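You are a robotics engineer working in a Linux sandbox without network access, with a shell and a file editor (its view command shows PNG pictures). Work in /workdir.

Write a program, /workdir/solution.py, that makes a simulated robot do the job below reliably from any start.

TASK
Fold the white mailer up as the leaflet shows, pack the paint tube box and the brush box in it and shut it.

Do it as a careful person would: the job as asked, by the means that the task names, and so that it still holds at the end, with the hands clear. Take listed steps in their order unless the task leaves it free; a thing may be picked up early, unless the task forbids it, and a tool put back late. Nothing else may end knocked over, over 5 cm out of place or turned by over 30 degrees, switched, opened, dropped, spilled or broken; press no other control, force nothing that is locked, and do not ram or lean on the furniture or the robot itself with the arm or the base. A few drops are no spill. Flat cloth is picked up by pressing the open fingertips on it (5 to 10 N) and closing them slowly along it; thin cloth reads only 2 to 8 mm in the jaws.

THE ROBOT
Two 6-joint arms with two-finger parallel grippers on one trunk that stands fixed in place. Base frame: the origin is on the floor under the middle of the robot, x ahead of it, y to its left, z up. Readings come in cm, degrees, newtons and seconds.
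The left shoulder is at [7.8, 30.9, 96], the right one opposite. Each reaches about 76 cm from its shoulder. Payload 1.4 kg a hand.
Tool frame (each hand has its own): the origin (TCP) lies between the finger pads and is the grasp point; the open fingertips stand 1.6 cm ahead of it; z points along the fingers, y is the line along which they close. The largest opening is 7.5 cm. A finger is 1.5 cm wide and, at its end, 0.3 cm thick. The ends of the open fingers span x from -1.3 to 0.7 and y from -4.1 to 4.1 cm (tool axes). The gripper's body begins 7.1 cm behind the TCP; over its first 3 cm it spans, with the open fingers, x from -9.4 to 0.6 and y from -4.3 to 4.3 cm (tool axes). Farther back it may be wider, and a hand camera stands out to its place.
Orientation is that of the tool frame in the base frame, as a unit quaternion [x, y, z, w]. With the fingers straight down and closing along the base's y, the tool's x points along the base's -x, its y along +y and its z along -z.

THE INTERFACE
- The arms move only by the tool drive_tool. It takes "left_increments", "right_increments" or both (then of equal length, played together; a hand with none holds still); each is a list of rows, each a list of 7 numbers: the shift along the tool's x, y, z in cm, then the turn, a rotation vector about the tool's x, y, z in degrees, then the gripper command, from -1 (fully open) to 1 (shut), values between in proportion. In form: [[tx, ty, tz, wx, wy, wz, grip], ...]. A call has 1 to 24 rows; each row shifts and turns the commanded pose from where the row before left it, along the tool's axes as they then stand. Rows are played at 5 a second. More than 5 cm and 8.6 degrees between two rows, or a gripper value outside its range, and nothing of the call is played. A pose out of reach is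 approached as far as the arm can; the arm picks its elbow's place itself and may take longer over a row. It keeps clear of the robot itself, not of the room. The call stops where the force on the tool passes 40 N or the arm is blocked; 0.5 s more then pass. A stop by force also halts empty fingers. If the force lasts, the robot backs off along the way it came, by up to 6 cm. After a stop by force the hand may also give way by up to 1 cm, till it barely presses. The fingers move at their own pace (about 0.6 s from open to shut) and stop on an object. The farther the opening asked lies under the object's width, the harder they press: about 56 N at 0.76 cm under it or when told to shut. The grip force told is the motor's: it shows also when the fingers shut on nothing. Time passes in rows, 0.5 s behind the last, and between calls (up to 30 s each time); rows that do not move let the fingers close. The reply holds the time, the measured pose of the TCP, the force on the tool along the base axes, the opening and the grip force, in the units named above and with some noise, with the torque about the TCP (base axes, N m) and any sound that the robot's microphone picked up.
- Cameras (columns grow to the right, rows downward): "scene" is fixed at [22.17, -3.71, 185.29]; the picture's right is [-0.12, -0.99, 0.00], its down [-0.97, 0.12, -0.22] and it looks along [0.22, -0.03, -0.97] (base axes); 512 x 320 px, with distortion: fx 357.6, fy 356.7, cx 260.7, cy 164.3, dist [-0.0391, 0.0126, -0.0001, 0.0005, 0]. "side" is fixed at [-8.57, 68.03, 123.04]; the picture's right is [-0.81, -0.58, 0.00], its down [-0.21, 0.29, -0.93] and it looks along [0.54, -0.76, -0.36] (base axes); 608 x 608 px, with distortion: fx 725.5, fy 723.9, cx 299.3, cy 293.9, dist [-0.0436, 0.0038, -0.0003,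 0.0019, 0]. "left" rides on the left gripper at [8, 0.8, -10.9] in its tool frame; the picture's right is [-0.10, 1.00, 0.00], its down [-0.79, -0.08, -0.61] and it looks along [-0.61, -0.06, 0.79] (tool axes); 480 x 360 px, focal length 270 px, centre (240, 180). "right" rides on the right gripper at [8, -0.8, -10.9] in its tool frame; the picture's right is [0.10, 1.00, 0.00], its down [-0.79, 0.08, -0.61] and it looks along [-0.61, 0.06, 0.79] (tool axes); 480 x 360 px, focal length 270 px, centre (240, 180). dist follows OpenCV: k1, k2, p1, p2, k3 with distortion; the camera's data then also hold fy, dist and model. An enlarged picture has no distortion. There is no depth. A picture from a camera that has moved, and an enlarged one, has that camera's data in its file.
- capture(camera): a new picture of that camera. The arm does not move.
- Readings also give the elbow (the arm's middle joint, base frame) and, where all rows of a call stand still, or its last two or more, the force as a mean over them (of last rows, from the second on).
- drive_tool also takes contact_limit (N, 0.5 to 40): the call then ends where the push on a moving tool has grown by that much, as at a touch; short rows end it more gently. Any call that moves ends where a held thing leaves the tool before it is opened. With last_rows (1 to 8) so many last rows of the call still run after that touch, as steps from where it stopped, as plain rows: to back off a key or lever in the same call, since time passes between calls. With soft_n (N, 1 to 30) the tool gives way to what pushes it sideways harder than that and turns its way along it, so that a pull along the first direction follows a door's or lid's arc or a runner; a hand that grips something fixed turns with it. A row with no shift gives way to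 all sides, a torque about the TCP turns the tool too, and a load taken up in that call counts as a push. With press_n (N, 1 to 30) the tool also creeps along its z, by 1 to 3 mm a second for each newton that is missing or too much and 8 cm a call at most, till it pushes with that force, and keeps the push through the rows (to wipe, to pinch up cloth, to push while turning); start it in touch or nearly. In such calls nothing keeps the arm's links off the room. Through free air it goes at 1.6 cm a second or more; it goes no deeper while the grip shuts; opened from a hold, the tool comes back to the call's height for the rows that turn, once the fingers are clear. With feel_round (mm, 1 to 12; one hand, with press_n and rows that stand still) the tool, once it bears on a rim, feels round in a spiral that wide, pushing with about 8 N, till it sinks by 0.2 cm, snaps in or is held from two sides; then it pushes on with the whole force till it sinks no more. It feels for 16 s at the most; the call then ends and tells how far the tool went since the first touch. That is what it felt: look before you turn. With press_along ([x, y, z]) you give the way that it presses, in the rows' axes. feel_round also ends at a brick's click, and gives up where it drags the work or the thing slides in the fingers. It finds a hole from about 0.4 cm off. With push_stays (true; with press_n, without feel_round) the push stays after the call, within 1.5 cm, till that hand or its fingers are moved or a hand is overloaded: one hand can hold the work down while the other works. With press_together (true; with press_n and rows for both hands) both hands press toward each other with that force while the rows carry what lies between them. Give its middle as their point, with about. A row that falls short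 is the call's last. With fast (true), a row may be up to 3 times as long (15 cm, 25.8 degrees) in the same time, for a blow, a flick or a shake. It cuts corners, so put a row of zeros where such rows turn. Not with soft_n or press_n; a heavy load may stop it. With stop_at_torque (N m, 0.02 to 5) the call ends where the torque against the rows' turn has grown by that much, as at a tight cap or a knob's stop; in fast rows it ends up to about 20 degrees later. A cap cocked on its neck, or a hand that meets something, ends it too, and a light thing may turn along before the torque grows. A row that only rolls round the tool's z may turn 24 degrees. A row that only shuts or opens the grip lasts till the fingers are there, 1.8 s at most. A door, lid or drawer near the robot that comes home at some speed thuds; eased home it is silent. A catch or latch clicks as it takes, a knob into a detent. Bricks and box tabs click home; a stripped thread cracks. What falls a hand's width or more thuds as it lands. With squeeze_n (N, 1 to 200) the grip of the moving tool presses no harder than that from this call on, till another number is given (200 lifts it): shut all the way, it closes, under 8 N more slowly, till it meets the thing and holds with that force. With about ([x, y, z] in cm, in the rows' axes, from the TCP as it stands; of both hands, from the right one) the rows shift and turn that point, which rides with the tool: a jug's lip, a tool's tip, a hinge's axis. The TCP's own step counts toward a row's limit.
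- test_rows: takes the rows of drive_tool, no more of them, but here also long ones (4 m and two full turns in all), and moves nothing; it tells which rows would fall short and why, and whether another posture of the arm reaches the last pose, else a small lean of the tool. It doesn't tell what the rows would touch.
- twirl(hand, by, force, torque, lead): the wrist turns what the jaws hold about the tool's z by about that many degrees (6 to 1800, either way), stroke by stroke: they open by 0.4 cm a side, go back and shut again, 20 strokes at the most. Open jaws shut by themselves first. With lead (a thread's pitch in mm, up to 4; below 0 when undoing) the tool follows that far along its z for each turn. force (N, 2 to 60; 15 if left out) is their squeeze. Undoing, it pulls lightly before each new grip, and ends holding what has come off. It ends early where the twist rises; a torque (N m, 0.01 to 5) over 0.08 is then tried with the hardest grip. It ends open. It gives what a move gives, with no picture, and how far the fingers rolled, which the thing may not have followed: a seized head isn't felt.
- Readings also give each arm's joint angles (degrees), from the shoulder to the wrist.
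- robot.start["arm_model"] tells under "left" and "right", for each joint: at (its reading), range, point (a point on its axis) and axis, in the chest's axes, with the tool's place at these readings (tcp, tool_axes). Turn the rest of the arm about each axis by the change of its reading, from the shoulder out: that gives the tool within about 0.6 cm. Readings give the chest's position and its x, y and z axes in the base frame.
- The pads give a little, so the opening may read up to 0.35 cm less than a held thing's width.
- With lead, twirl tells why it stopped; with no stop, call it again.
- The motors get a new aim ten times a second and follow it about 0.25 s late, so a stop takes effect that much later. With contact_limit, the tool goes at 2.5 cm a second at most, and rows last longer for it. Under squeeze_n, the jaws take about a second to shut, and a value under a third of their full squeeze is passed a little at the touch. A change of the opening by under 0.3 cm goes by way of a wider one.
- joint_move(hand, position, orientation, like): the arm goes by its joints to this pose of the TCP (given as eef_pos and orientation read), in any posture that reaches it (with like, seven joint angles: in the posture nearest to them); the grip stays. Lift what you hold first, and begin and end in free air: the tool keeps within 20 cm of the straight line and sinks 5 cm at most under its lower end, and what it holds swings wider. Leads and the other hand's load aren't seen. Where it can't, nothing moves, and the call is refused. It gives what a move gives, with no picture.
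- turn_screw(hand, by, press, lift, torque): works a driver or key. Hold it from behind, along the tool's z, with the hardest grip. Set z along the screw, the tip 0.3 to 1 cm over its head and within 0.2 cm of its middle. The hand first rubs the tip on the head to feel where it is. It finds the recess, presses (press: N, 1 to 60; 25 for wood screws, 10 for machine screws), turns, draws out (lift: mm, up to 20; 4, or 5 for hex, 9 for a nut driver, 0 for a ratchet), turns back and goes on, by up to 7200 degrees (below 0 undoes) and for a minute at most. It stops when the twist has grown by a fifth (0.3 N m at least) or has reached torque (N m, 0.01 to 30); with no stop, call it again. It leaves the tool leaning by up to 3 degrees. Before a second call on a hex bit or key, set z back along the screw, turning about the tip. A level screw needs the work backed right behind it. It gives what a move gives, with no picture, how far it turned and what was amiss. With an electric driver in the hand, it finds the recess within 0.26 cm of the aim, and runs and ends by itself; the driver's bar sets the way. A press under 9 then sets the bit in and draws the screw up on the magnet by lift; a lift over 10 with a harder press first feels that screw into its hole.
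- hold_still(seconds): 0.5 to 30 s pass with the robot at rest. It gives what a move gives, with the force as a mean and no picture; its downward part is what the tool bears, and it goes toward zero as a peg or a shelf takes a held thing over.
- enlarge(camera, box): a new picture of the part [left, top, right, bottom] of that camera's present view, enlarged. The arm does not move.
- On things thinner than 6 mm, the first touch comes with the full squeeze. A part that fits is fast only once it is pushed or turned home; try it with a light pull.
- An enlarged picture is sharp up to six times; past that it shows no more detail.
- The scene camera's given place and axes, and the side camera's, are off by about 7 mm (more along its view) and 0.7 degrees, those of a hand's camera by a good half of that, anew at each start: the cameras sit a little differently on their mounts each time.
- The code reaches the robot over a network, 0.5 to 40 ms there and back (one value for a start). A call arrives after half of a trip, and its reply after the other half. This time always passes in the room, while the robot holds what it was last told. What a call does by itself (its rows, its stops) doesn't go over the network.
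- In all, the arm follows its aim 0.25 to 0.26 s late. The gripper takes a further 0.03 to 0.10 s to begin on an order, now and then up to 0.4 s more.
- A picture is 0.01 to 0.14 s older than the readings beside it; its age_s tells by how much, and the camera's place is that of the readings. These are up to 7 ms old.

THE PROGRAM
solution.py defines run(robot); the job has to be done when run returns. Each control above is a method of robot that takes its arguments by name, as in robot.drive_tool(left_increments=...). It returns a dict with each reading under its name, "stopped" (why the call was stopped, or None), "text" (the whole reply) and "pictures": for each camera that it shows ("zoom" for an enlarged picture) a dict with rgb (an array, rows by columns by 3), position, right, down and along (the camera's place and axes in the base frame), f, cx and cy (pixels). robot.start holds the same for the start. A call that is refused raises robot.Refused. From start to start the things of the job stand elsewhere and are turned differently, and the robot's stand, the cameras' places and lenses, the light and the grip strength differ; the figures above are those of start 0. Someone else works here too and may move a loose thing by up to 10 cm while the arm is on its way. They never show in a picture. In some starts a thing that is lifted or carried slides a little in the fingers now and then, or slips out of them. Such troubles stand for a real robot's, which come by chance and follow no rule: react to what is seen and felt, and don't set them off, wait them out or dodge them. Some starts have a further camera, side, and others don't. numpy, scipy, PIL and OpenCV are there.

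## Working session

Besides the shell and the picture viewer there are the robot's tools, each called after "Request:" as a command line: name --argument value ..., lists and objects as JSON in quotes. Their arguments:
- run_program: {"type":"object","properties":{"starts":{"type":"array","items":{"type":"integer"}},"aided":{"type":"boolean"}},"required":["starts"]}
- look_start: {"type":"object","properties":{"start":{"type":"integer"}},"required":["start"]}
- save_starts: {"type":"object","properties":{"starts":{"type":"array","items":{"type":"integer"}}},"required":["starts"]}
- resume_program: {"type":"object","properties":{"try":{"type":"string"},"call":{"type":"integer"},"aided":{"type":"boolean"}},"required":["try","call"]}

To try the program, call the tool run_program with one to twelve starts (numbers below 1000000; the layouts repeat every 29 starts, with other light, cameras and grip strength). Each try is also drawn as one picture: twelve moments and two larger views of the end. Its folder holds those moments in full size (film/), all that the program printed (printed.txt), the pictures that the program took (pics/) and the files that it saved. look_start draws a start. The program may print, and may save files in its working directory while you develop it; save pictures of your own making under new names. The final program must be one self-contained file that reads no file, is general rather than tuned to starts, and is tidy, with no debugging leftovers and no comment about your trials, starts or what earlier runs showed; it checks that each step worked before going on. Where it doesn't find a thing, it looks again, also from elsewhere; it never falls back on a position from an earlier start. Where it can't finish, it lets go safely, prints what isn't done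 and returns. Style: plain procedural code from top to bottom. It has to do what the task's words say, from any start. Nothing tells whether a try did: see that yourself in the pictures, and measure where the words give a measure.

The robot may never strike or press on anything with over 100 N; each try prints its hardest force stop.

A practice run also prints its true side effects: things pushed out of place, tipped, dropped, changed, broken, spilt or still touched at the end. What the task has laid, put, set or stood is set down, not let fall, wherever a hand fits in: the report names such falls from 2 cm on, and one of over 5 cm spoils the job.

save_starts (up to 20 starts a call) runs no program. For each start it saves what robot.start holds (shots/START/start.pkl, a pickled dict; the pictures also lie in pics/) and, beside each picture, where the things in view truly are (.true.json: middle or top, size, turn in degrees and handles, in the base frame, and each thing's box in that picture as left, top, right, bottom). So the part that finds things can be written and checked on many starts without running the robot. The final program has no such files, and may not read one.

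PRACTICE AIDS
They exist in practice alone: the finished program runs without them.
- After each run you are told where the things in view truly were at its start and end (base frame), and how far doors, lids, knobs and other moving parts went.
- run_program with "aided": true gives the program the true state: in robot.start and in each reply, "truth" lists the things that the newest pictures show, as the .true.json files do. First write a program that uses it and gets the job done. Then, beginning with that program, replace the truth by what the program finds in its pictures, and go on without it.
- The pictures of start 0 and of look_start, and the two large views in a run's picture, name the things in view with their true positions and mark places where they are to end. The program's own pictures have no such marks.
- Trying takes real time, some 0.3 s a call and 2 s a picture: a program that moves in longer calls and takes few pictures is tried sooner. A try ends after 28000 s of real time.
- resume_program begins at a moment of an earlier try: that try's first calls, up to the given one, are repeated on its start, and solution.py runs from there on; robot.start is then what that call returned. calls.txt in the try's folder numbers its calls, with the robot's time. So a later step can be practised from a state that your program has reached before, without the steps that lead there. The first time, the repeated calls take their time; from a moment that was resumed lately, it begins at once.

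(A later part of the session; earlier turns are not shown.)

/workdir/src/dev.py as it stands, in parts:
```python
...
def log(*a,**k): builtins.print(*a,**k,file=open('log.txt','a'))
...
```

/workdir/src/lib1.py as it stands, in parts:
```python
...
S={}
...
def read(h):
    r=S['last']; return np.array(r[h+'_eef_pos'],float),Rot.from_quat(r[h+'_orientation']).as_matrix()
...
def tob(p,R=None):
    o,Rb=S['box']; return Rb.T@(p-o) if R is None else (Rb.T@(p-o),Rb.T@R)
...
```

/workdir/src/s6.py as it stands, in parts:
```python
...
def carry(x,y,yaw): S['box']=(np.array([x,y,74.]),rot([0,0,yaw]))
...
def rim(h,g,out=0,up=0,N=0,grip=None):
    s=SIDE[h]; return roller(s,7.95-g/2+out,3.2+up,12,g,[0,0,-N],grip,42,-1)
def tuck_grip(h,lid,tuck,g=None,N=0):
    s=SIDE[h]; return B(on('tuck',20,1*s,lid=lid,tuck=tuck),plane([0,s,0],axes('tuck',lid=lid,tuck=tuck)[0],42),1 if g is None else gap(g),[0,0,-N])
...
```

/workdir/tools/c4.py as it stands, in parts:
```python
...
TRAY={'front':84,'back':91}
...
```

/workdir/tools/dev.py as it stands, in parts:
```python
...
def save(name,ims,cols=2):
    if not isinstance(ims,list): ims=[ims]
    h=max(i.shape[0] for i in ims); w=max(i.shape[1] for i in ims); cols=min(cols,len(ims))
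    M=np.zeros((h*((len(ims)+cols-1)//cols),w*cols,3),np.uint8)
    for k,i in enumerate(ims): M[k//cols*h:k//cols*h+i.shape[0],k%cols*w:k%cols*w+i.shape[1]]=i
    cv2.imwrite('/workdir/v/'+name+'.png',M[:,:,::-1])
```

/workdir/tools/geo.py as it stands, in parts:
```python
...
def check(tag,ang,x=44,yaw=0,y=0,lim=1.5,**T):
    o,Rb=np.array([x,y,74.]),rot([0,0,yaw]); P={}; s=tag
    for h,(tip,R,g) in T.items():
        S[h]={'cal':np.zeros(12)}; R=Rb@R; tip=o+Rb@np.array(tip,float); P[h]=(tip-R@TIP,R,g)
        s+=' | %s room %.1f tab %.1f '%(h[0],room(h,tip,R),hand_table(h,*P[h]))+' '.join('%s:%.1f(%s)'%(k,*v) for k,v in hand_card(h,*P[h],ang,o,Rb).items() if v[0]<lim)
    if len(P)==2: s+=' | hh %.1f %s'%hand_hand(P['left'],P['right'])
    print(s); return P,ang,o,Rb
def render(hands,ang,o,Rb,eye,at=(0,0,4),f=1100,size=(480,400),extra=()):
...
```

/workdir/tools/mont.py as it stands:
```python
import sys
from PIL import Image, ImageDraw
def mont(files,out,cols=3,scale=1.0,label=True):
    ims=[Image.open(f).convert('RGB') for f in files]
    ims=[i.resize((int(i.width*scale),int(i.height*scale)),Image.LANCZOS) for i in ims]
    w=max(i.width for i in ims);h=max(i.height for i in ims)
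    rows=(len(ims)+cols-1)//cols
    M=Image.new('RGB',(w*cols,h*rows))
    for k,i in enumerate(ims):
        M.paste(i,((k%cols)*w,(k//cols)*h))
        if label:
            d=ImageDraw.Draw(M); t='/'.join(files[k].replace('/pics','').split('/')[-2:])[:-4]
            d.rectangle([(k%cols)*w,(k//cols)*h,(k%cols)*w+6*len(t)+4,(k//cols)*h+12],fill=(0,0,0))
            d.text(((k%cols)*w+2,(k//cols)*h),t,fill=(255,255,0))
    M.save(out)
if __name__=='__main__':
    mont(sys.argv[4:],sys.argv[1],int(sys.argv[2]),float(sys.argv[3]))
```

Request:
run_program --starts '[0,2,7,11]' --aided true

```text
start 0: the program crashed; ended at 449 s after 354 calls; force stops 0; side effects: none; picture: runs/054_start0/film.png
truly, at the start (base frame, cm): white mailer middle [41.1, -4.9, 74.1], turned -91.0 degrees; paint tube box middle [55.9, -25.3, 76.0], turned -133.0 degrees; white mailer inside top [41.5, -4.9, 74.3], turned -91.0 degrees; brush box middle [56.6, 11.4, 75.5], turned -61.0 degrees; white mailer right inner wall middle [40.9, -21.2, 74.1], turned to 0.0 degrees (shut 90.0, open 0.0); white mailer left inner wall middle [41.3, 11.4, 74.1], turned to -0.0 degrees (shut 90.0, open 0.0); white mailer left wall top middle [41.2, 8.7, 74.1], turned to -0.0 degrees (shut 90.0, open 0.0); white mailer right wall top middle [40.9, -18.5, 74.1], turned to -0.0 degrees (shut 90.0, open 0.0)
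truly, at the end (base frame, cm): white mailer middle [42.0, -0.7, 74.1], turned -89.0 degrees; paint tube box middle [41.9, -1.3, 76.3], turned -72.0 degrees; white mailer inside top [42.4, -0.7, 74.3], turned -89.0 degrees; brush box middle [44.7, -0.4, 75.8], turned -80.0 degrees; white mailer right wall top middle [42.1, -8.7, 79.1], turned to 80.1 degrees (shut 90.0, open 0.0); white mailer left wall top middle [41.8, 7.3, 79.1], turned to 80.7 degrees (shut 90.0, open 0.0); white mailer right lid wing middle [46.3, -8.9, 83.3], turned to 51.2 degrees (shut 90.0, open 0.0); white mailer left lid wing middle [46.0, 7.7, 83.3], turned to 49.5 degrees (shut 90.0, open 0.0); white mailer right outer wall middle [42.1, -9.1, 76.6], turned to 89.3 degrees (shut 90.0, open 0.0); white mailer left outer wall middle [41.8, 7.7, 76.6], turned to 89.3 degrees (shut 90.0, open 0.0); white mailer right front ear middle [39.1, -8.8, 76.7], turned to 89.2 degrees (shut 90.0, open 0.0); white mailer right inner wall middle [42.1, -8.3, 76.8], turned to 98.9 degrees (shut 90.0, open 0.0); white mailer left front ear middle [38.8, 7.3, 76.7], turned to 89.2 degrees (shut 90.0, open 0.0); white mailer left inner wall middle [41.8, 7.0, 76.8], turned to 98.3 degrees (shut 90.0, open 0.0); white mailer right back ear middle [45.1, -8.7, 76.8], turned to 89.2 degrees (shut 90.0, open 0.0); white mailer left back ear middle [44.8, 7.4, 76.8], turned to 89.2 degrees (shut 90.0, open 0.0)
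truly, parts that move: white mailer right inner wall turns from 90 (shut) to 0 (open) degrees: 0 at the start, 0 to 110.9 on the way, 98.9 at the end; white mailer left inner wall turns from 90 (shut) to 0 (open) degrees: -0 at the start, -0.1 to 113.7 on the way, 98.3 at the end; white mailer left wall top turns from 90 (shut) to 0 (open) degrees: -0 at the start, -0.1 to 88.3 on the way, 80.7 at the end; white mailer right wall top turns from 90 (shut) to 0 (open) degrees: -0 at the start, -0 to 88 on the way, 80.1 at the end; white mailer right front ear turns from 90 (shut) to 0 (open) degrees: -0 at the start, -4.2 to 172.1 on the way, 89.2 at the end; white mailer right outer wall turns from 90 (shut) to 0 (open) degrees: -0 at the start, -2.8 to 91 on the way, 89.3 at the end; white mailer front wall turns from 90 (shut) to 0 (open) degrees: 0 at the start, -0.1 to 143.9 on the way, 80.1 at the end; white mailer left front ear turns from 90 (shut) to 0 (open) degrees: -0 at the start, -16.3 to 172.1 on the way, 89.2 at the end
TEXT NO CLICK 0.93
TEXT WING MISSED
TEXT WINGS OUT
TEXT WINGS OUT
TEXT WINGS OUT
Traceback (most recent call last):
  File "solution.py", line 686, in run
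    f(); checkpoint(f.__name__)
    ~^^
  File "solution.py", line 635, in wings_in
    raise RuntimeError('wings in')
RuntimeError: wings in

start 2: the program crashed; ended at 398 s after 302 calls; force stops 1, the hardest at 40 N; side effects: mailer lid is still touched; mailer flap is still touched; picture: runs/054_start2/film.png
truly, at the start (base frame, cm): white mailer middle [48.6, 7.9, 74.1], turned -111.0 degrees; paint tube box middle [59.6, -8.8, 76.0], turned -159.0 degrees; white mailer inside top [48.9, 7.8, 74.3], turned -111.0 degrees; brush box middle [48.8, 35.7, 75.5], turned -42.0 degrees; white mailer left front ear middle [45.8, 19.5, 74.1], turned to -0.0 degrees (shut 90.0, open 0.0); white mailer front wall middle [42.2, 10.3, 74.1], turned to 0.0 degrees (shut 90.0, open 0.0); white mailer left outer wall middle [52.4, 18.0, 74.1], turned to -0.0 degrees (shut 90.0, open 0.0); white mailer left wall top middle [53.4, 20.6, 74.1], turned to -0.0 degrees (shut 90.0, open 0.0); white mailer left inner wall middle [54.3, 23.2, 74.1], turned to 0.0 degrees (shut 90.0, open 0.0); white mailer right front ear middle [38.8, 1.1, 74.1], turned to -0.0 degrees (shut 90.0, open 0.0); white mailer left back ear middle [58.3, 14.8, 74.1], turned to 0.0 degrees (shut 90.0, open 0.0); white mailer right outer wall middle [44.7, -2.2, 74.1], turned to -0.0 degrees (shut 90.0, open 0.0); white mailer back wall middle [55.0, 5.5, 74.1], turned to -0.0 degrees (shut 90.0, open 0.0); white mailer right wall top middle [43.8, -4.8, 74.1], turned to -0.0 degrees (shut 90.0, open 0.0); white mailer right inner wall middle [42.8, -7.3, 74.1], turned to -0.0 degrees (shut 90.0, open 0.0); white mailer right back ear middle [51.3, -3.6, 74.1], turned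 to 0.0 degrees (shut 90.0, open 0.0)
truly, at the end (base frame, cm): white mailer middle [39.8, 0.7, 74.2], turned -92.0 degrees; paint tube box middle [38.7, 0.3, 76.3], turned -91.0 degrees; white mailer inside top [40.2, 0.7, 74.3], turned -92.0 degrees; brush box middle [42.2, 1.4, 74.9], turned -92.0 degrees; white mailer tuck flap middle [44.8, 0.5, 89.6], turned to -0.9 degrees (shut 90.0, open 0.0); white mailer lid middle [44.5, 0.6, 83.3], turned to -0.4 degrees (shut 90.0, open 0.0); white mailer right lid wing middle [43.6, -8.2, 83.3], turned to 20.6 degrees (shut 90.0, open 0.0); white mailer left lid wing middle [44.9, 9.5, 83.3], turned to -0.2 degrees (shut 90.0, open 0.0); white mailer back wall middle [44.3, 0.6, 76.6], turned to 88.4 degrees (shut 90.0, open 0.0); white mailer left wall top middle [40.1, 8.8, 79.1], turned to 82.4 degrees (shut 90.0, open 0.0); white mailer right wall top middle [39.5, -7.3, 79.1], turned to 79.4 degrees (shut 90.0, open 0.0); white mailer left back ear middle [42.7, 8.6, 76.5], turned to 89.3 degrees (shut 90.0, open 0.0); white mailer left inner wall middle [40.1, 8.4, 76.8], turned to 96.7 degrees (shut 90.0, open 0.0); white mailer right back ear middle [42.1, -7.4, 76.5], turned to 89.3 degrees (shut 90.0, open 0.0); white mailer right outer wall middle [39.5, -7.6, 76.6], turned to 89.5 degrees (shut 90.0, open 0.0); white mailer left outer wall middle [40.2, 9.1, 76.6], turned to 89.4 degrees (shut 90.0, open 0.0)
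truly, parts that move: white mailer left front ear turns from 90 (shut) to 0 (open) degrees: -0 at the start, -17.1 to 172 on the way, 89.3 at the end; white mailer front wall turns from 90 (shut) to 0 (open) degrees: 0 at the start, 0 to 144.3 on the way, 82.5 at the end; white mailer left outer wall turns from 90 (shut) to 0 (open) degrees: -0 at the start, -0 to 90.4 on the way, 89.4 at the end; white mailer left wall top turns from 90 (shut) to 0 (open) degrees: -0 at the start, -0 to 92.1 on the way, 82.4 at the end; white mailer left inner wall turns from 90 (shut) to 0 (open) degrees: 0 at the start, 0 to 114.2 on the way, 96.7 at the end; white mailer right front ear turns from 90 (shut) to 0 (open) degrees: -0 at the start, -4.9 to 172.1 on the way, 89.3 at the end; white mailer left back ear turns from 90 (shut) to 0 (open) degrees: 0 at the start, -10.7 to 172 on the way, 89.3 at the end; white mailer right outer wall turns from 90 (shut) to 0 (open) degrees: -0 at the start, -3.3 to 90.1 on the way, 89.5 at the end
TEXT SCOOP MISSED
46 TEXT ['stopped in row 8 (right hand): the force on the tool passed its limit at 40 N (the readings are from after the']
218 TEXT ['stopped in row 6 (right hand): the held thing left the tool; the commanded pose is now the measured one']
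TEXT NO CLICK 0.88
TEXT WING MISSED
TEXT WING MISSED
TEXT WING MISSED
Traceback (most recent call last):
  File "solution.py", line 686, in run
    f(); checkpoint(f.__name__)
    ~^^
  File "solution.py", line 600, in wings
    else: raise RuntimeError('wing')
          ^^^^^^^^^^^^^^^^^^^^^^^^^^
RuntimeError: wing

start 7: the program crashed; ended at 453 s after 353 calls; force stops 0; side effects: none; picture: runs/054_start7/film.png
truly, at the start (base frame, cm): white mailer middle [28.4, 5.0, 74.1], turned -108.0 degrees; paint tube box middle [43.0, -14.7, 76.0], turned -134.0 degrees; white mailer inside top [28.8, 4.9, 74.3], turned -108.0 degrees; brush box middle [42.1, 26.5, 75.5], turned -48.0 degrees; white mailer left inner wall middle [33.5, 20.5, 74.1], turned to -0.0 degrees (shut 90.0, open 0.0); white mailer left wall top middle [32.7, 17.9, 74.1], turned to -0.0 degrees (shut 90.0, open 0.0); white mailer left outer wall middle [31.8, 15.2, 74.1], turned to -0.0 degrees (shut 90.0, open 0.0); white mailer left front ear middle [25.1, 16.4, 74.1], turned to -0.0 degrees (shut 90.0, open 0.0); white mailer left back ear middle [37.8, 12.2, 74.1], turned to 0.0 degrees (shut 90.0, open 0.0); white mailer left lid wing middle [44.1, 9.2, 74.1], turned to 0.0 degrees (shut 90.0, open 0.0); white mailer front wall middle [21.9, 7.1, 74.1], turned to 0.0 degrees (shut 90.0, open 0.0); white mailer back wall middle [34.9, 2.8, 74.1], turned to -0.0 degrees (shut 90.0, open 0.0); white mailer lid middle [41.3, 0.7, 74.1], turned to -0.0 degrees (shut 90.0, open 0.0); white mailer tuck flap middle [47.3, -1.3, 74.1], turned to -0.0 degrees (shut 90.0, open 0.0); white mailer right front ear middle [19.0, -2.3, 74.1], turned to -0.0 degrees (shut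 90.0, open 0.0); white mailer right back ear middle [31.7, -6.5, 74.1], turned to 0.0 degrees (shut 90.0, open 0.0)
truly, at the end (base frame, cm): white mailer middle [41.4, 0.8, 74.1], turned -91.0 degrees; paint tube box middle [40.9, 0.6, 76.3], turned -79.0 degrees; white mailer inside top [41.8, 0.8, 74.3], turned -91.0 degrees; brush box middle [43.3, 1.4, 75.8], turned -83.0 degrees; white mailer left wall top middle [41.5, 8.8, 79.1], turned to 83.6 degrees (shut 90.0, open 0.0); white mailer left lid wing middle [45.6, 9.0, 83.3], turned to 52.2 degrees (shut 90.0, open 0.0); white mailer right wall top middle [41.3, -7.3, 79.1], turned to 81.1 degrees (shut 90.0, open 0.0); white mailer right lid wing middle [45.4, -7.6, 83.3], turned to 49.5 degrees (shut 90.0, open 0.0); white mailer left outer wall middle [41.5, 9.1, 76.6], turned to 89.3 degrees (shut 90.0, open 0.0); white mailer right outer wall middle [41.3, -7.6, 76.6], turned to 89.3 degrees (shut 90.0, open 0.0); white mailer left front ear middle [38.5, 8.8, 76.7], turned to 89.2 degrees (shut 90.0, open 0.0); white mailer right front ear middle [38.3, -7.2, 76.7], turned to 89.2 degrees (shut 90.0, open 0.0); white mailer left inner wall middle [41.5, 8.4, 76.8], turned to 95.5 degrees (shut 90.0, open 0.0); white mailer right inner wall middle [41.3, -6.9, 76.8], turned to 98.0 degrees (shut 90.0, open 0.0); white mailer left back ear middle [44.5, 8.8, 76.8], turned to 89.2 degrees (shut 90.0, open 0.0); white mailer right back ear middle [44.3, -7.3, 76.8], turned to 89.2 degrees (shut 90.0, open 0.0)
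truly, parts that move: white mailer left inner wall turns from 90 (shut) to 0 (open) degrees: -0 at the start, -1.5 to 111.3 on the way, 95.5 at the end; white mailer left wall top turns from 90 (shut) to 0 (open) degrees: -0 at the start, -0 to 87.5 on the way, 83.6 at the end; white mailer left outer wall turns from 90 (shut) to 0 (open) degrees: -0 at the start, -3.1 to 90.7 on the way, 89.3 at the end; white mailer left front ear turns from 90 (shut) to 0 (open) degrees: -0 at the start, -1 to 172.1 on the way, 89.2 at the end; white mailer left back ear turns from 90 (shut) to 0 (open) degrees: 0 at the start, -13.3 to 172.1 on the way, 89.2 at the end; white mailer left lid wing turns from 90 (shut) to 0 (open) degrees: 0 at the start, -1.1 to 101.1 on the way, 52.2 at the end; white mailer front wall turns from 90 (shut) to 0 (open) degrees: 0 at the start, -1.6 to 143.6 on the way, 80.3 at the end; white mailer back wall turns from 90 (shut) to 0 (open) degrees: -0 at the start, -0.1 to 142.5 on the way, 79.1 at the end
204 TEXT ["right hand out of reach, approached as far as the arm can: row 4 (row 4: the arm would meet the robot's body; "]
209 TEXT ["right hand out of reach, approached as far as the arm can: row 4 (row 4: the arm would meet the robot's body; "]
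214 TEXT ['stopped in row 6 (left hand): the held thing left the tool; the commanded pose is now the measured one']
TEXT WINGS OUT
TEXT WINGS OUT
TEXT WINGS OUT
Traceback (most recent call last):
  File "solution.py", line 686, in run
    f(); checkpoint(f.__name__)
    ~^^
  File "solution.py", line 635, in wings_in
    raise RuntimeError('wings in')
RuntimeError: wings in

start 11: the program crashed; ended at 286 s after 181 calls; force stops 0; side effects: mailer lid is still touched; mailer flap is still touched; picture: runs/054_start11/film.png
truly, at the start (base frame, cm): white mailer middle [40.1, 12.0, 74.1], turned -112.0 degrees; paint tube box middle [55.3, -7.1, 76.0], turned -143.0 degrees; white mailer inside top [40.5, 11.9, 74.3], turned -112.0 degrees; brush box middle [61.0, 30.0, 75.5], turned -63.0 degrees; white mailer left front ear middle [37.5, 23.6, 74.1], turned to -0.0 degrees (shut 90.0, open 0.0); white mailer left inner wall middle [46.2, 27.1, 74.1], turned to -0.0 degrees (shut 90.0, open 0.0); white mailer left wall top middle [45.1, 24.6, 74.1], turned to -0.0 degrees (shut 90.0, open 0.0); white mailer right inner wall middle [34.0, -3.1, 74.1], turned to 0.0 degrees (shut 90.0, open 0.0); white mailer left outer wall middle [44.1, 22.0, 74.1], turned to -0.0 degrees (shut 90.0, open 0.0); white mailer front wall middle [33.8, 14.6, 74.1], turned to 0.0 degrees (shut 90.0, open 0.0)
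truly, at the end (base frame, cm): white mailer middle [39.9, 9.7, 74.2], turned -80.0 degrees; paint tube box middle [54.5, -35.8, 76.0], turned 180.0 degrees; white mailer inside top [40.3, 9.7, 74.3], turned -80.0 degrees; brush box middle [53.9, 46.0, 75.5], turned 0.0 degrees; white mailer right front ear middle [38.5, 1.4, 76.6], turned to 92.4 degrees (shut 90.0, open 0.0); white mailer right back ear middle [44.0, 2.7, 76.6], turned to 101.2 degrees (shut 90.0, open 0.0); white mailer tuck flap middle [44.9, 10.5, 89.6], turned to -0.3 degrees (shut 90.0, open 0.0); white mailer lid middle [44.8, 10.5, 83.3], turned to 5.3 degrees (shut 90.0, open 0.0); white mailer right outer wall middle [41.8, -1.0, 74.2], turned to 0.7 degrees (shut 90.0, open 0.0); white mailer right wall top middle [42.3, -3.7, 74.2], turned to 0.2 degrees (shut 90.0, open 0.0); white mailer left lid wing middle [43.3, 19.3, 83.3], turned to 1.1 degrees (shut 90.0, open 0.0); white mailer right lid wing middle [46.4, 1.8, 83.3], turned to 0.7 degrees (shut 90.0, open 0.0); white mailer front wall middle [35.3, 8.9, 76.6], turned to 84.2 degrees (shut 90.0, open 0.0); white mailer right inner wall middle [42.7, -6.4, 74.3], turned to 0.0 degrees (shut 90.0, open 0.0); white mailer back wall middle [44.5, 10.5, 76.6], turned to 83.8 degrees (shut 90.0, open 0.0); white mailer left back ear middle [42.8, 20.2, 76.4], turned to -1.0 degrees (shut 90.0, open 0.0)
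truly, parts that move: white mailer left front ear turns from 90 (shut) to 0 (open) degrees: -0 at the start, -10.4 to 0.3 on the way, -10.4 at the end; white mailer left inner wall turns from 90 (shut) to 0 (open) degrees: -0 at the start, -0 to 30.2 on the way, 13.2 at the end; white mailer left wall top turns from 90 (shut) to 0 (open) degrees: -0 at the start, -0 to 10.1 on the way, 1.1 at the end; white mailer right inner wall turns from 90 (shut) to 0 (open) degrees: 0 at the start, -0.1 to 0 on the way, 0 at the end; white mailer left outer wall turns from 90 (shut) to 0 (open) degrees: -0 at the start, -2.5 to 4.7 on the way, 0 at the end; white mailer front wall turns from 90 (shut) to 0 (open) degrees: 0 at the start, -0.4 to 141.5 on the way, 84.2 at the end; white mailer right front ear turns from 90 (shut) to 0 (open) degrees: -0 at the start, -10.4 to 172 on the way, 92.4 at the end; white mailer right wall top turns from 90 (shut) to 0 (open) degrees: -0 at the start, -0.1 to 0.2 on the way, 0.2 at the end
TEXT NO CLICK 0.28
TEXT NO CLICK 0.25
TEXT NO CLICK 0.31
TEXT NO CLICK 0.23
TEXT NO CLICK 0.25
TEXT NO CLICK 0.28
Traceback (most recent call last):
  File "solution.py", line 686, in run
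    f(); checkpoint(f.__name__)
    ~^^
  File "solution.py", line 557, in side1
    def side1(): side([lid_at(88,88),lid_at(80,76,z=2.2)],lambda:[hold_down(88,88,3),hold_down(89,88,16,1)])
                 ~~~~^^^^^^^^^^^^^^^^^^^^^^^^^^^^^^^^^^^^^^^^^^^^^^^^^^^^^^^^^^^^^^^^^^^^^^^^^^^^^^^^^^^^^^^
  File "solution.py", line 556, in side
    roll(Bk)
    ~~~~^^^^
  File "solution.py", line 548, in roll
    else: raise RuntimeError('click')
          ^^^^^^^^^^^^^^^^^^^^^^^^^^^
RuntimeError: click
```

```bash
cd /workdir; cat > l.sh <<'E'
#!/bin/bash
# l.sh RUN_start FROM TO : log between stages, shortened
sed -n "/== $2 /,/== ${3:-zzz} /p" runs/$1/log.txt | grep -v "out of reach\|no way" | sed -E "s/ (L|R)(${4:-in|top|out|be|fe})=[-0-9]+//g; s/tuck flap/tuck/; s/ 74\.[12]//" | cut -c1-${5:-150}
E
chmod +x l.sh; ./l.sh 054_start0 side2 | head -60; echo; ./l.sh 054_start7 pack | head -44; echo; ./l.sh 054_start2 side2
```

```text
== side2 at call 209, t=309
217 tray back=84 @38.7 0.2 y-1 t0
picked [1.14, 1.14]
227 carriedl back=84 front=80 @38.7 0.2 y-1 t0
229 set l tip [1.3 0.2 1.1] err [-0.1  0.2 -0. ] F [-3  1  4] g 1.14
235 carriedr back=84 front=80 @38.7 0.2 y-1 t0
237 set r tip [-1.2 -0.2  2.2] err [-0.  -0.2  0.1] F [ 0 -2  5] g 1.14
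242 packed @38.7 0.2 y-1 t0
[('paint tube box', array([-1.5, -0.6,  2.3]), 90), ('brush box', array([1.4, 0.1, 1.8]), 90)]
== pack at call 242, t=350
246 lid back=84 @38.7 0.2 y-1 t0
249 top l tip [ 5.4  1.  11.6] err [-0.1 -0.  -0.4] F [0 1 8] g 0.2
252 held back=84 @38.6 0.2 y-1 t0
256 bent back=84 Rwing=24 @38.1 0.5 y-3 t0
260 wingR back=84 Rwing=14 @38.0 0.5 y-3 t0
TEXT WING MISSED
263 held back=84 Rwing=14 @38.0 0.5 y-3 t0
267 bent back=84 Rwing=98 @38.0 0.5 y-3 t0
271 wingR back=84 Rwing=50 @38.0 0.5 y-3 t0
277 lid back=84 Rwing=50 @37.9 0.6 y-3 t0
280 top r tip [ 5.5 -1.1 11.8] err [-0.  -0.1 -0.2] F [ 2  0 12] g 0.2
283 held back=84 Rwing=50 @37.7 0.6 y-3 t0
287 bent back=84 Lwing=96 Rwing=50 @37.6 0.6 y-2 t0
291 wingL back=84 Lwing=49 Rwing=50 @37.6 0.6 y-2 t0
== wings at call 294, t=396
298 rim back=84 front=80 Lwing=49 Rwing=50 @41.4 9.8 y-10 t0
299 rim l tip [-1.   8.2  3.1] err [-0.   0.2  0. ] F [-1  0  1] g 0.89
301 tuck r tip [ 6.2 -1.2 15.7] err [ 0.2 -0.2  0. ] F [0 0 0] g 0.23
302 bent r tip [ 6.5 -0.4 13.5] err [-0.8  0.6  0.7] F [-4 -4  8] g 0.62
303 bent back=79 front=80 Lwing=49 lid=17 Rwing=50 tuck=74 @43.5 12.4 74.3 y-5 t1
308 bent back=79 front=80 Lwing=49 lid=10 Rwing=50 tuck=38 @41.9 9.7 75.5 y-10 t9
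== tuck at call 312, t=423
315 wings Lwing=49 Rwing=50 @41.3 0.2 y1 t0
317 squeezed l tip [ 1.8  5.8 11.8] err [-0.2 -1.5  0.7] F [-1 -1  0] g 0.0
317 squeezed r tip [ 1.8 -5.7 11.9] err [-0.2  1.5  0.8] F [0 0 0] g 0.0
319 squeezed Lwing=50 lid=9 Rwing=51 tuck=38 @41.9 -0.7 y1 t0
320 entered l tip [-2.6  5.9  7.2] err [-0.5 -1.4  0.5] F [1 0 1] g 0.0
320 entered r tip [-2.5 -6.   7. ] err [-0.5  1.3  0.4] F [0 0 0] g 0.0
322 entered front=80 Lwing=50 Rwing=51 @42.0 -0.7 y1 t0
326 in Lwing=50 Rwing=51 @42.0 -0.7 y1 t0
TEXT WINGS OUT
329 wings Lwing=50 Rwing=51 @42.0 -0.7 y1 t0
331 squeezed l tip [-1.7  5.8  8.4] err [ 0.1 -1.4  1. ] F [-1  1  1] g 0.0
331 squeezed r tip [-2.1 -5.7  8.2] err [-0.2  1.5  0.8] F [-1 -1  0] g 0.0
333 squeezed Lwing=50 Rwing=51 @42.0 -0.7 y1 t0
334 entered l tip [-2.5  6.   7.1] err [-0.5 -1.3  0.5] F [0 0 1] g 0.0
334 entered r tip [-2.6 -6.   7. ] err [-0.6  1.3  0.3] F [0 0 0] g 0.0
336 entered Lwing=50 Rwing=51 @42.0 -0.7 y1 t0
340 in Lwing=50 Rwing=51 @42.0 -0.7 y1 t0
TEXT WINGS OUT
343 wings Lwing=50 Rwing=51 @42.0 -0.7 y1 t0
345 squeezed l tip [-2.   5.8  8.3] err [-0.2 -1.4  0.9] F [-1  1  0] g 0.0
345 squeezed r tip [-1.9 -5.9  8.3] err [-0.1  1.4  0.9] F [-1 -1  0] g 0.0
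347 squeezed Lwing=50 Rwing=51 @42.0 -0.7 y1 t0
348 entered l tip [-2.4  6.   7.1] err [-0.4 -1.3  0.5] F [0 0 0] g 0.0
348 entered r tip [-2.6 -6.   7.1] err [-0.5  1.2  0.5] F [0 0 1] g 0.0
350 entered Lwing=50 Rwing=51 @42.0 -0.7 y1 t0
354 in Lwing=50 Rwing=51 @42.0 -0.7 y1 t0
TEXT WINGS OUT

== pack at call 252, t=360
256 lid back=85 @39.3 -0.8 y1 t0
259 top l tip [ 5.3  1.  11.9] err [-0.   0.  -0.1] F [ 1  2 12] g 0.2
262 held back=85 @39.1 -0.9 y1 t0
266 bent back=85 Rwing=95 @38.9 -0.8 y0 t0
270 wingR back=85 Rwing=48 @38.9 -0.8 y0 t0
276 lid back=85 Rwing=48 @38.9 -0.8 y0 t0
279 top r tip [ 5.3 -1.  11.8] err [-0.   0.  -0.2] F [ 2 -1  9] g 0.21
282 held back=85 Rwing=48 @38.9 -0.8 y0 t0
286 bent back=85 Lwing=101 Rwing=48 @38.7 -0.8 y1 t0
290 wingL back=85 Lwing=52 Rwing=48 @38.7 -0.8 y1 t0
== wings at call 293, t=400
297 rim back=85 front=80 Lwing=52 Rwing=48 @41.6 9.7 y-10 t0
298 rim l tip [-1.1  8.1  3.2] err [-0.1  0.1  0.1] F [-1 -1  0] g 0.92
300 tuck r tip [ 5.7 -1.2 15.6] err [ 0.1 -0.2 -0.1] F [2 0 0] g 0.21
301 bent r tip [ 6.1  0.  14.3] err [-0.9  1.   1.4] F [-5 -8 14] g 0.75
302 bent back=79 front=80 Lwing=52 lid=12 Rwing=48 tuck=69 @44.1 12.4 74.8 y-6 t6
307 bent back=79 front=80 Lwing=52 lid=10 Rwing=48 tuck=34 @42.4 10.0 75.4 y-10 t8
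== tuck at call 311, t=427
314 wings Lwing=51 Rwing=48 @40.8 -0.1 y-1 t0
316 squeezed l tip [ 1.6  5.7 11.9] err [-0.2 -1.5  0.9] F [-2  2  0] g 0.0
316 squeezed r tip [ 1.6 -5.7 11.9] err [-0.2  1.6  1. ] F [-1  0  1] g 0.0
318 squeezed Lwing=52 lid=9 Rwing=50 tuck=34 @41.3 0.8 y0 t0
319 entered l tip [-2.5  5.8  7.2] err [-0.4 -1.4  0.6] F [1 1 0] g 0.0
319 entered r tip [-2.5 -5.8  7.2] err [-0.4  1.4  0.5] F [ 1 -1  0] g 0.0
321 entered front=80 Lwing=52 Rwing=50 @41.4 0.8 y-1 t0
325 in Lwing=52 Rwing=50 @41.4 0.8 y-1 t0
TEXT WINGS OUT
328 wings Lwing=52 Rwing=50 @41.4 0.8 y-1 t0
330 squeezed l tip [-1.9  5.8  8.2] err [-0.1 -1.5  0.8] F [-1  0  0] g 0.0
330 squeezed r tip [-1.8 -5.6  8.4] err [0.  1.6 1. ] F [-1  0  0] g 0.0
332 squeezed Lwing=52 Rwing=50 @41.4 0.8 y-1 t0
333 entered l tip [-2.4  6.   7. ] err [-0.4 -1.3  0.4] F [-1  1  0] g 0.0
333 entered r tip [-2.5 -5.9  7. ] err [-0.4  1.4  0.4] F [ 0 -1  1] g 0.0
335 entered Lwing=52 Rwing=50 @41.4 0.8 y-1 t0
339 in Lwing=52 Rwing=50 @41.4 0.8 y-1 t0
TEXT WINGS OUT
342 wings Lwing=52 Rwing=50 @41.4 0.8 y-1 t0
344 squeezed l tip [-1.8  5.8  8.2] err [ 0.  -1.5  0.8] F [-2  1  0] g 0.0
344 squeezed r tip [-1.8 -5.6  8.4] err [0.  1.6 1. ] F [ 0 -1  0] g 0.0
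346 squeezed Lwing=52 Rwing=50 @41.4 0.8 y-1 t0
347 entered l tip [-2.5  5.9  7. ] err [-0.4 -1.3  0.4] F [-1  0  1] g 0.0
347 entered r tip [-2.7 -6.   7. ] err [-0.6  1.2  0.4] F [-1  0  0] g 0.0
349 entered Lwing=52 Rwing=50 @41.4 0.8 y-1 t0

== side2 at call 229, t=329
237 tray back=88 @40.8 0.2 y0 t0
picked [1.16, 1.15]
247 carriedl back=88 front=82 @40.7 0.6 y0 t0
249 set l tip [ 0.7 -0.   0.8] err [-0.7 -0.  -0.3] F [0 0 3] g 1.16
255 carriedr back=88 front=82 @40.7 0.6 y0 t0
257 set r tip [-1.5 -0.2  2.3] err [-0.3 -0.2  0.2] F [ 0 -2  5] g 1.15
262 packed @40.7 0.6 y0 t0
[('paint tube box', array([-1.1, -0.5,  2.3]), 90), ('brush box', array([2.8, 0.7, 0.9]), 0)]
== pack at call 262, t=369
266 lid @40.7 0.6 y0 t0
269 top l tip [ 4.3  0.7 11.7] err [-0.4 -0.3 -0.3] F [ 2  0 12] g 0.24
272 held back=88 front=82 @40.3 0.6 y0 t0
276 bent back=88 Rwing=21 @40.0 0.8 y-2 t0
280 wingR back=88 Rwing=7 @39.9 0.8 y-2 t0
TEXT WING MISSED
283 held back=88 Rwing=7 @39.9 0.7 y-2 t0
287 bent back=88 Rwing=28 @39.9 0.8 y-2 t0
291 wingR back=88 Rwing=14 @39.9 0.8 y-2 t0
TEXT WING MISSED
294 held back=88 Rwing=14 @39.9 0.8 y-2 t0
298 bent back=88 Rwing=27 @39.9 0.8 y-2 t0
302 wingR back=88 Rwing=21 @39.8 0.7 y-2 t0
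TEXT WING MISSED
```

```bash
cd /workdir && ./l.sh 054_start11 front zz none | head -32; grep -A14 "== bear" runs/054_start11/trace.txt | cut -c1-150; for k in 0 2 7; do ./l.sh 054_start$k over fear none; done;  ./l.sh 054_start2 scoop lid_up none
```

```text
== front at call 88, t=144
(95 r4.5 T3)(102 r3.9 T4)(112 r3.8 T5)(126 r3.8 T5)(138 r3.8 T5)(142 r3.8 T6)(143 r3.8 T7)
98 over back=86 front=142 Lfe=-10 lid=3 Rfe=-10 @40.9 9.0 y9 t0
102 front back=86 front=84 lid=3 @40.9 9.0 y9 t0
== over at call 102, t=167
111 w1 back=87 front=80 Rfe=112 @40.9 9.0 y9 t0
113 w2 back=87 front=84 Rfe=135 @40.9 9.0 y9 t0
114 pinched r tip [-4.4 -5.8  2.5] err [ 0.1 -0.4 -0.1] F [1 0 0] g 0.5
115 w3 back=87 front=85 Rfe=172 @40.9 9.0 y9 t0
119 fearR back=87 front=78 Rfe=94 @40.9 9.0 y9 t0
== fear at call 119, t=184
126 w1 back=84 front=78 Rbe=120 Rfe=94 @40.7 9.1 y9 t0
128 w2 back=83 front=78 Rbe=141 Rfe=94 @40.7 9.1 y9 t0
129 pinched r tip [ 4.1 -6.2  2.4] err [-0.3 -0.8 -0.3] F [-2 -1  0] g 0.53
130 w3 back=85 front=78 Rbe=172 Rfe=94 @40.7 9.2 y9 t0
134 bearR back=85 front=78 Rbe=101 Rfe=94 @40.7 9.2 y9 t0
== bear at call 134, t=209
141 under back=81 front=78 lid=6 Rbe=101 Rfe=94 @39.9 9.7 y10 t1
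146 pinched r tip [ 0.3 -8.1  2.5] err [ 0.1 -0.1  0. ] F [1 1 0] g 0.18
147 dragged r tip [ 0.1 -7.3  1.9] err [-0.1  0.7  0.4] F [-3  0 13] g 0.28
149 unclicked back=83 front=81 lid=6 Rbe=106 Rfe=103 @39.9 9.7 y10 t0
TEXT NO CLICK 0.28
151 opened back=83 front=81 lid=6 Rbe=101 Rfe=94 @39.9 9.7 y10 t0
152 pinched r tip [ 0.2 -8.1  2.6] err [-0.  -0.2  0.1] F [1 2 1] g 0.21
153 dragged r tip [ 0.1 -7.8  1.3] err [-0.1  0.1 -0.2] F [ 2  0 12] g 0.27
155 unclicked back=84 front=93 lid=6 Rbe=101 Rfe=89 @39.9 9.7 y10 t0
TEXT NO CLICK 0.25
157 opened back=84 front=84 lid=6 Rbe=101 Rfe=89 @39.9 9.7 y10 t0
158 pinched r tip [ 0.2 -8.   2.5] err [-0.  -0.   0.1] F [0 2 0] g 0.21
159 dragged r tip [-0.  -7.5  1.9] err [-0.2  0.5  0.4] F [-3  0 12] g 0.31
161 unclicked back=84 front=86 lid=5 Rbe=98 Rfe=95 @39.9 9.7 y10 t0
TEXT NO CLICK 0.31
== over at call 102, t=168
110 w1 back=87 front=77 Lfe=116 @40.8 -8.8 y-9 t0
112 w2 back=87 front=85 Lfe=138 @40.8 -8.8 y-9 t0
113 pinched l tip [-4.4  5.7  2.5] err [ 0.1  0.3 -0.1] F [0 0 0] g 0.55
114 w3 back=88 front=85 Lfe=172 @40.8 -8.8 y-9 t1
118 fearL back=87 front=80 Lfe=93 @40.8 -8.8 y-9 t0
== fear at call 118, t=185
== over at call 118, t=186
126 w1 back=90 front=78 Lfe=100 @42.6 -9.3 y-8 t0
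128 w2 back=90 front=86 Lfe=128 @42.6 -9.3 y-8 t0
129 pinched l tip [-4.6  5.6  2.5] err [-0.1  0.2 -0.2] F [ 1  0 -1] g 0.46
130 w3 back=90 front=88 Lfe=172 @42.6 -9.3 y-8 t0
134 fearL back=90 front=82 Lfe=93 @42.6 -9.3 y-8 t0
== fear at call 134, t=202
== over at call 108, t=178
117 w1 back=87 front=78 Rfe=115 @37.8 9.0 y10 t0
119 w2 back=88 front=84 Rfe=140 @37.8 9.0 y10 t0
120 pinched r tip [-4.4 -5.6  2.7] err [ 0.  -0.2  0. ] F [ 2 -1  0] g 0.52
121 w3 back=88 front=85 Rfe=172 @37.8 9.0 y10 t1
125 fearR back=87 front=80 Rfe=94 @37.8 9.0 y10 t0
== fear at call 125, t=196
== scoop at call 54, t=66
60 down Rin=10 Rout=7 Rtop=20 @41.0 -1.9 74.3 y0 t1
== crease at call 64, t=81
68 free back=13 @40.9 -1.9 y0 t0
72 gripped r tip [ 4.4 -1.7 11.3] err [-0.  -0.2 -0.1] F [1 1 0] g 0.23
75 gripped back=87 lid=3 @40.9 -2.0 y-1 t0
== lid_up at call 75, t=95
```

```bash
cd /workdir && ls runs/054_start7/film/ ; ls runs/054_start7/pics | sed -n '/^29[0-9]/p;/^30[0-9]/p' | grep png | tr '\n' ' '; grep -E "^(29[7-9]|30[0-9]) " runs/054_start7/trace.txt | cut -c1-170; grep -E "^(13[5-9]|14[0-6]) " runs/054_start11/trace.txt | cut -c1-170
```

```text
00_0s.png
01_24s.png
02_52s.png
03_73s.png
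04_92s.png
05_144s.png
06_175s.png
07_221s.png
08_262s.png
09_310s.png
10_388s.png
11_453s.png
293_left.png 294_right.png 295_zoom.png 299_right.png 301_left.png 302_right.png 303_zoom.png 307_left.png 308_right.png 309_zoom.png 298 l [-1.1  8.1  3.2] e[-0.1  0.1  0.1] F[-1 -1  0] g0.92 r [ 5.6 -0.8 15.8] e[0.  0.2 0.1] F[0 0 0] g5.03
299 l [-1.2  8.   3. ] e[-0.2  0.1 -0.1] F[-2  1  8] g0.92 r [ 5.6 -0.8 15.8] e[0.  0.2 0.1] F[-1  0  0] g5.03
300 l [-1.2  8.   3. ] e[-0.2  0.1 -0.1] F[-1  0  6] g0.93 r [ 5.7 -1.2 15.6] e[ 0.1 -0.2 -0.1] F[2 0 0] g0.21
301 l [-0.1 11.   3.1] e[ 0.9  3.  -0. ] F[1 3 8] g0.93 r [ 6.1  0.  14.3] e[-0.9  1.   1.4] F[-5 -8 14] g0.75
303 l [-0.4  9.2  3. ] e[ 0.6  1.3 -0.1] F[0 3 6] g1.00 r [ 3.8 -1.7 14.9] e[ 0.7 -0.7  0.1] F[ 0 -1  0] g0.21
304 l [-0.6  8.8  2.9] e[ 0.4  0.9 -0.1] F[0 2 4] g0.90 r [-0.4 -7.9 20.7] e[0.1 0.1 0.2] F[ 0  2 -1] g3.03
308 l [-1.4  8.3  3.3] e[-0.4  0.4 -0.3] F[ 0  0 -2] g0.89 r [-1.1 -8.4 20.7] e[0.1 0.1 0.2] F[0 1 0] g3.03
309 l [-1.2  8.1  3.1] e[-0.2  0.2  0. ] F[0 0 0] g0.89 r [ -0.  -15.   11.9] e[-0.  -0.  -0.1] F[-1  0  0] g0.00
135 l [ 6.8  1.8 12.9] e[ 0.   0.1 -0.2] F[-1 -1 -1] g0.24 r [  0.  -20.4   0.6] e[-0.2  0.1 -0.1] F[-1  0  1] g0.01
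136 l [ 6.8  2.4 12.8] e[ 0.   0.7 -0.4] F[-1  2  0] g0.24 r [  0.6 -17.3   0.5] e[ 0.4 -0.7 -0.2] F[ 1 -2  0] g0.01
137 l [ 4.6  1.9 11.6] e[-0.1  0.2  0.5] F[1 2 4] g0.22 r [  0.4 -16.9   0.5] e[ 0.2 -0.3 -0.2] F[1 0 0] g0.01
138 l [ 4.6  2.1 11. ] e[-0.1  0.4 -0.2] F[ 1  4 18] g0.22 r [  0.4 -16.8   0.5] e[ 0.2 -0.2 -0.2] F[1 0 0] g0.01
142 l [ 5.   1.6 11.1] e[ 0.3  0.2 -0.1] F[ 3 -2 14] g0.20 r [  0.8 -17.5   0.5] e[ 0.2 -0.2 -0.2] F[ 1  0 -1] g0.01
143 l [ 4.9  1.6 11.1] e[ 0.2  0.1 -0.1] F[ 2 -2 14] g0.20 r [ 0.4 -8.9  8.6] e[ 0.2 -0.1  0.2] F[-1  0 -1] g0.01
144 l [ 4.9  1.6 11.1] e[ 0.2  0.1 -0.1] F[ 2  0 14] g0.20 r [-0.4 -7.5  3.8] e[-0.6 -0.4 -1. ] F[ 0 -1  1] g5.09
145 l [ 4.9  1.6 11.1] e[ 0.2  0.1 -0.1] F[ 2 -1 14] g0.20 r [-0.4 -7.8  1.8] e[-0.6 -0.7 -0.5] F[ 0 -1  1] g4.09
146 l [ 5.   1.6 11.1] e[ 0.3  0.1 -0.1] F[ 1  0 12] g0.20 r [ 0.3 -8.1  2.5] e[ 0.1 -0.1  0. ] F[1 1 0] g0.18
```

```bash
cd /workdir && python3 tools/mont.py v/a.png 3 0.8 runs/054_start7/pics/299_right.png runs/054_start7/pics/30[12]_*.png runs/054_start7/pics/303_zoom.png $(ls runs/054_start11/pics/*.png | sed -n '/13[6-9]_/p;/14[01]_/p' | head -2) 2>&1 | tail -2; ls runs/054_start11/pics/*.png | tail -22 | xargs -n1 basename | tr '\n' ' '
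```

```text
139_zoom.png 147_right.png 149_right.png 152_right.png 154_left.png 155_right.png 156_zoom.png 161_left.png 162_right.png 163_zoom.png 173_right.png 175_right.png 179_right.png 182_right.png 186_right.png 188_right.png 193_right.png 195_right.png 199_right.png 202_right.png 206_right.png 208_right.png 
```

View /workdir/v/a.png

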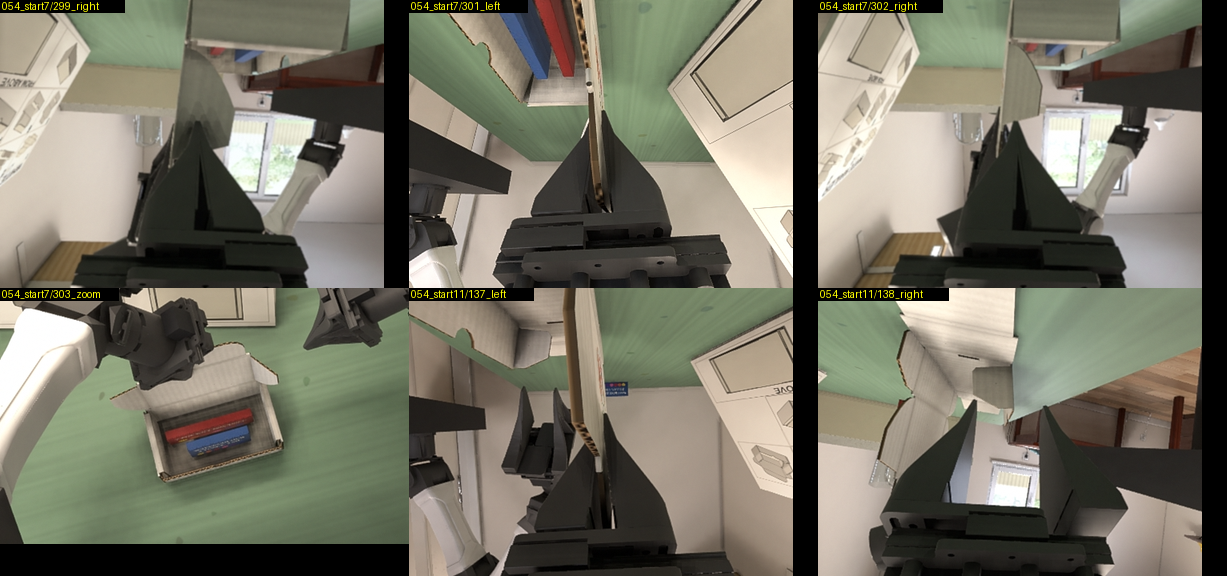

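```bash
cd /workdir && ls runs/054_start7/pics/*.png | tail -42 | head -24| xargs -n1 basename | tr '\n' ' '; cat > tools/c5.py <<'E'
exec(open('/workdir/tools/c4.py').read().split("S['ang']={**TRAY,'wingL'")[0])
carry(42,10,-10)
def ck(tag,ang,eye=None,**T):
    S['ang']={**TRAY,**ang}; o,Rb=S['box']
    r=check(tag,S['ang'],o[0],-10,o[1],1.0,**{h:(*tob(t[0],t[1]),max(.3,(1-t[2])*3.75)) for h,t in T.items()})
    if eye: ims.append(render(*r,eye,at=(-3,0,10),f=900))
S['ang']={**TRAY,'wingL':52,'wingR':52,'back':84}
for l,t in ((-5,25),(-12,50),(-20,75),(-26,106)):
    ck('t%d'%t,{**S['ang'],'lid':l,'tuck':t},(10,-5,90) if t>70 else None,left=rim(L_,.9),right=tuck_grip(R_,l,t))
save('a',ims)
E
python3 tools/c5.py
```

```text
315_zoom.png 320_left.png 322_left.png 323_right.png 324_zoom.png 329_left.png 330_right.png 331_zoom.png 337_left.png 340_left.png 341_right.png 342_zoom.png 347_left.png 348_right.png 349_zoom.png 352_left.png 353_right.png 355_left.png 357_right.png 359_left.png 360_right.png 361_zoom.png 362_left.png 363_right.png t25 | l room 10.8 tab 4.2 front:0.9(f-1_1) fearL:0.0(f-1_1) outerL:-0.1(f+1_0) topL:-0.1(f-1_0) innerL:-0.1(f-1_0) | r room 22.3 tab 16.6 tuck:-0.0(f+1_0) | hh 6.8 body/f+1_0
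t50 | l room 10.8 tab 4.2 front:0.9(f-1_1) fearL:0.0(f-1_1) outerL:-0.1(f+1_0) topL:-0.1(f-1_0) innerL:-0.1(f-1_0) | r room 23.7 tab 15.7 tuck:-0.0(f-1_0) | hh 5.9 motor/body
t75 | l room 10.8 tab 4.2 front:0.9(f-1_1) fearL:0.0(f-1_1) outerL:-0.1(f+1_0) topL:-0.1(f-1_0) innerL:-0.1(f-1_0) | r room 19.3 tab 14.5 tuck:-0.0(f-1_0) | hh 4.6 motor/f+1_2
t106 | l room 10.8 tab 4.2 front:0.9(f-1_1) fearL:0.0(f-1_1) outerL:-0.1(f+1_0) topL:-0.1(f-1_0) innerL:-0.1(f-1_0) | r room 9.3 tab 10.3 tuck:-0.0(f+1_0) | hh 3.0 body/f+1_2
```

View /workdir/v/a.png

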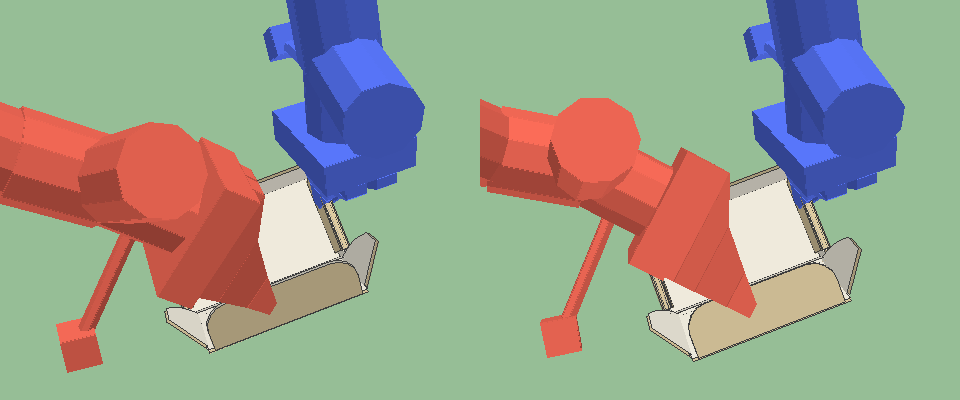

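```bash
cd /workdir && python3 tools/mont.py v/a.png 3 0.85 runs/054_start7/pics/{329_left,331_zoom,337_left,340_left,341_right,342_zoom}.png
```

```text
(no output)
```

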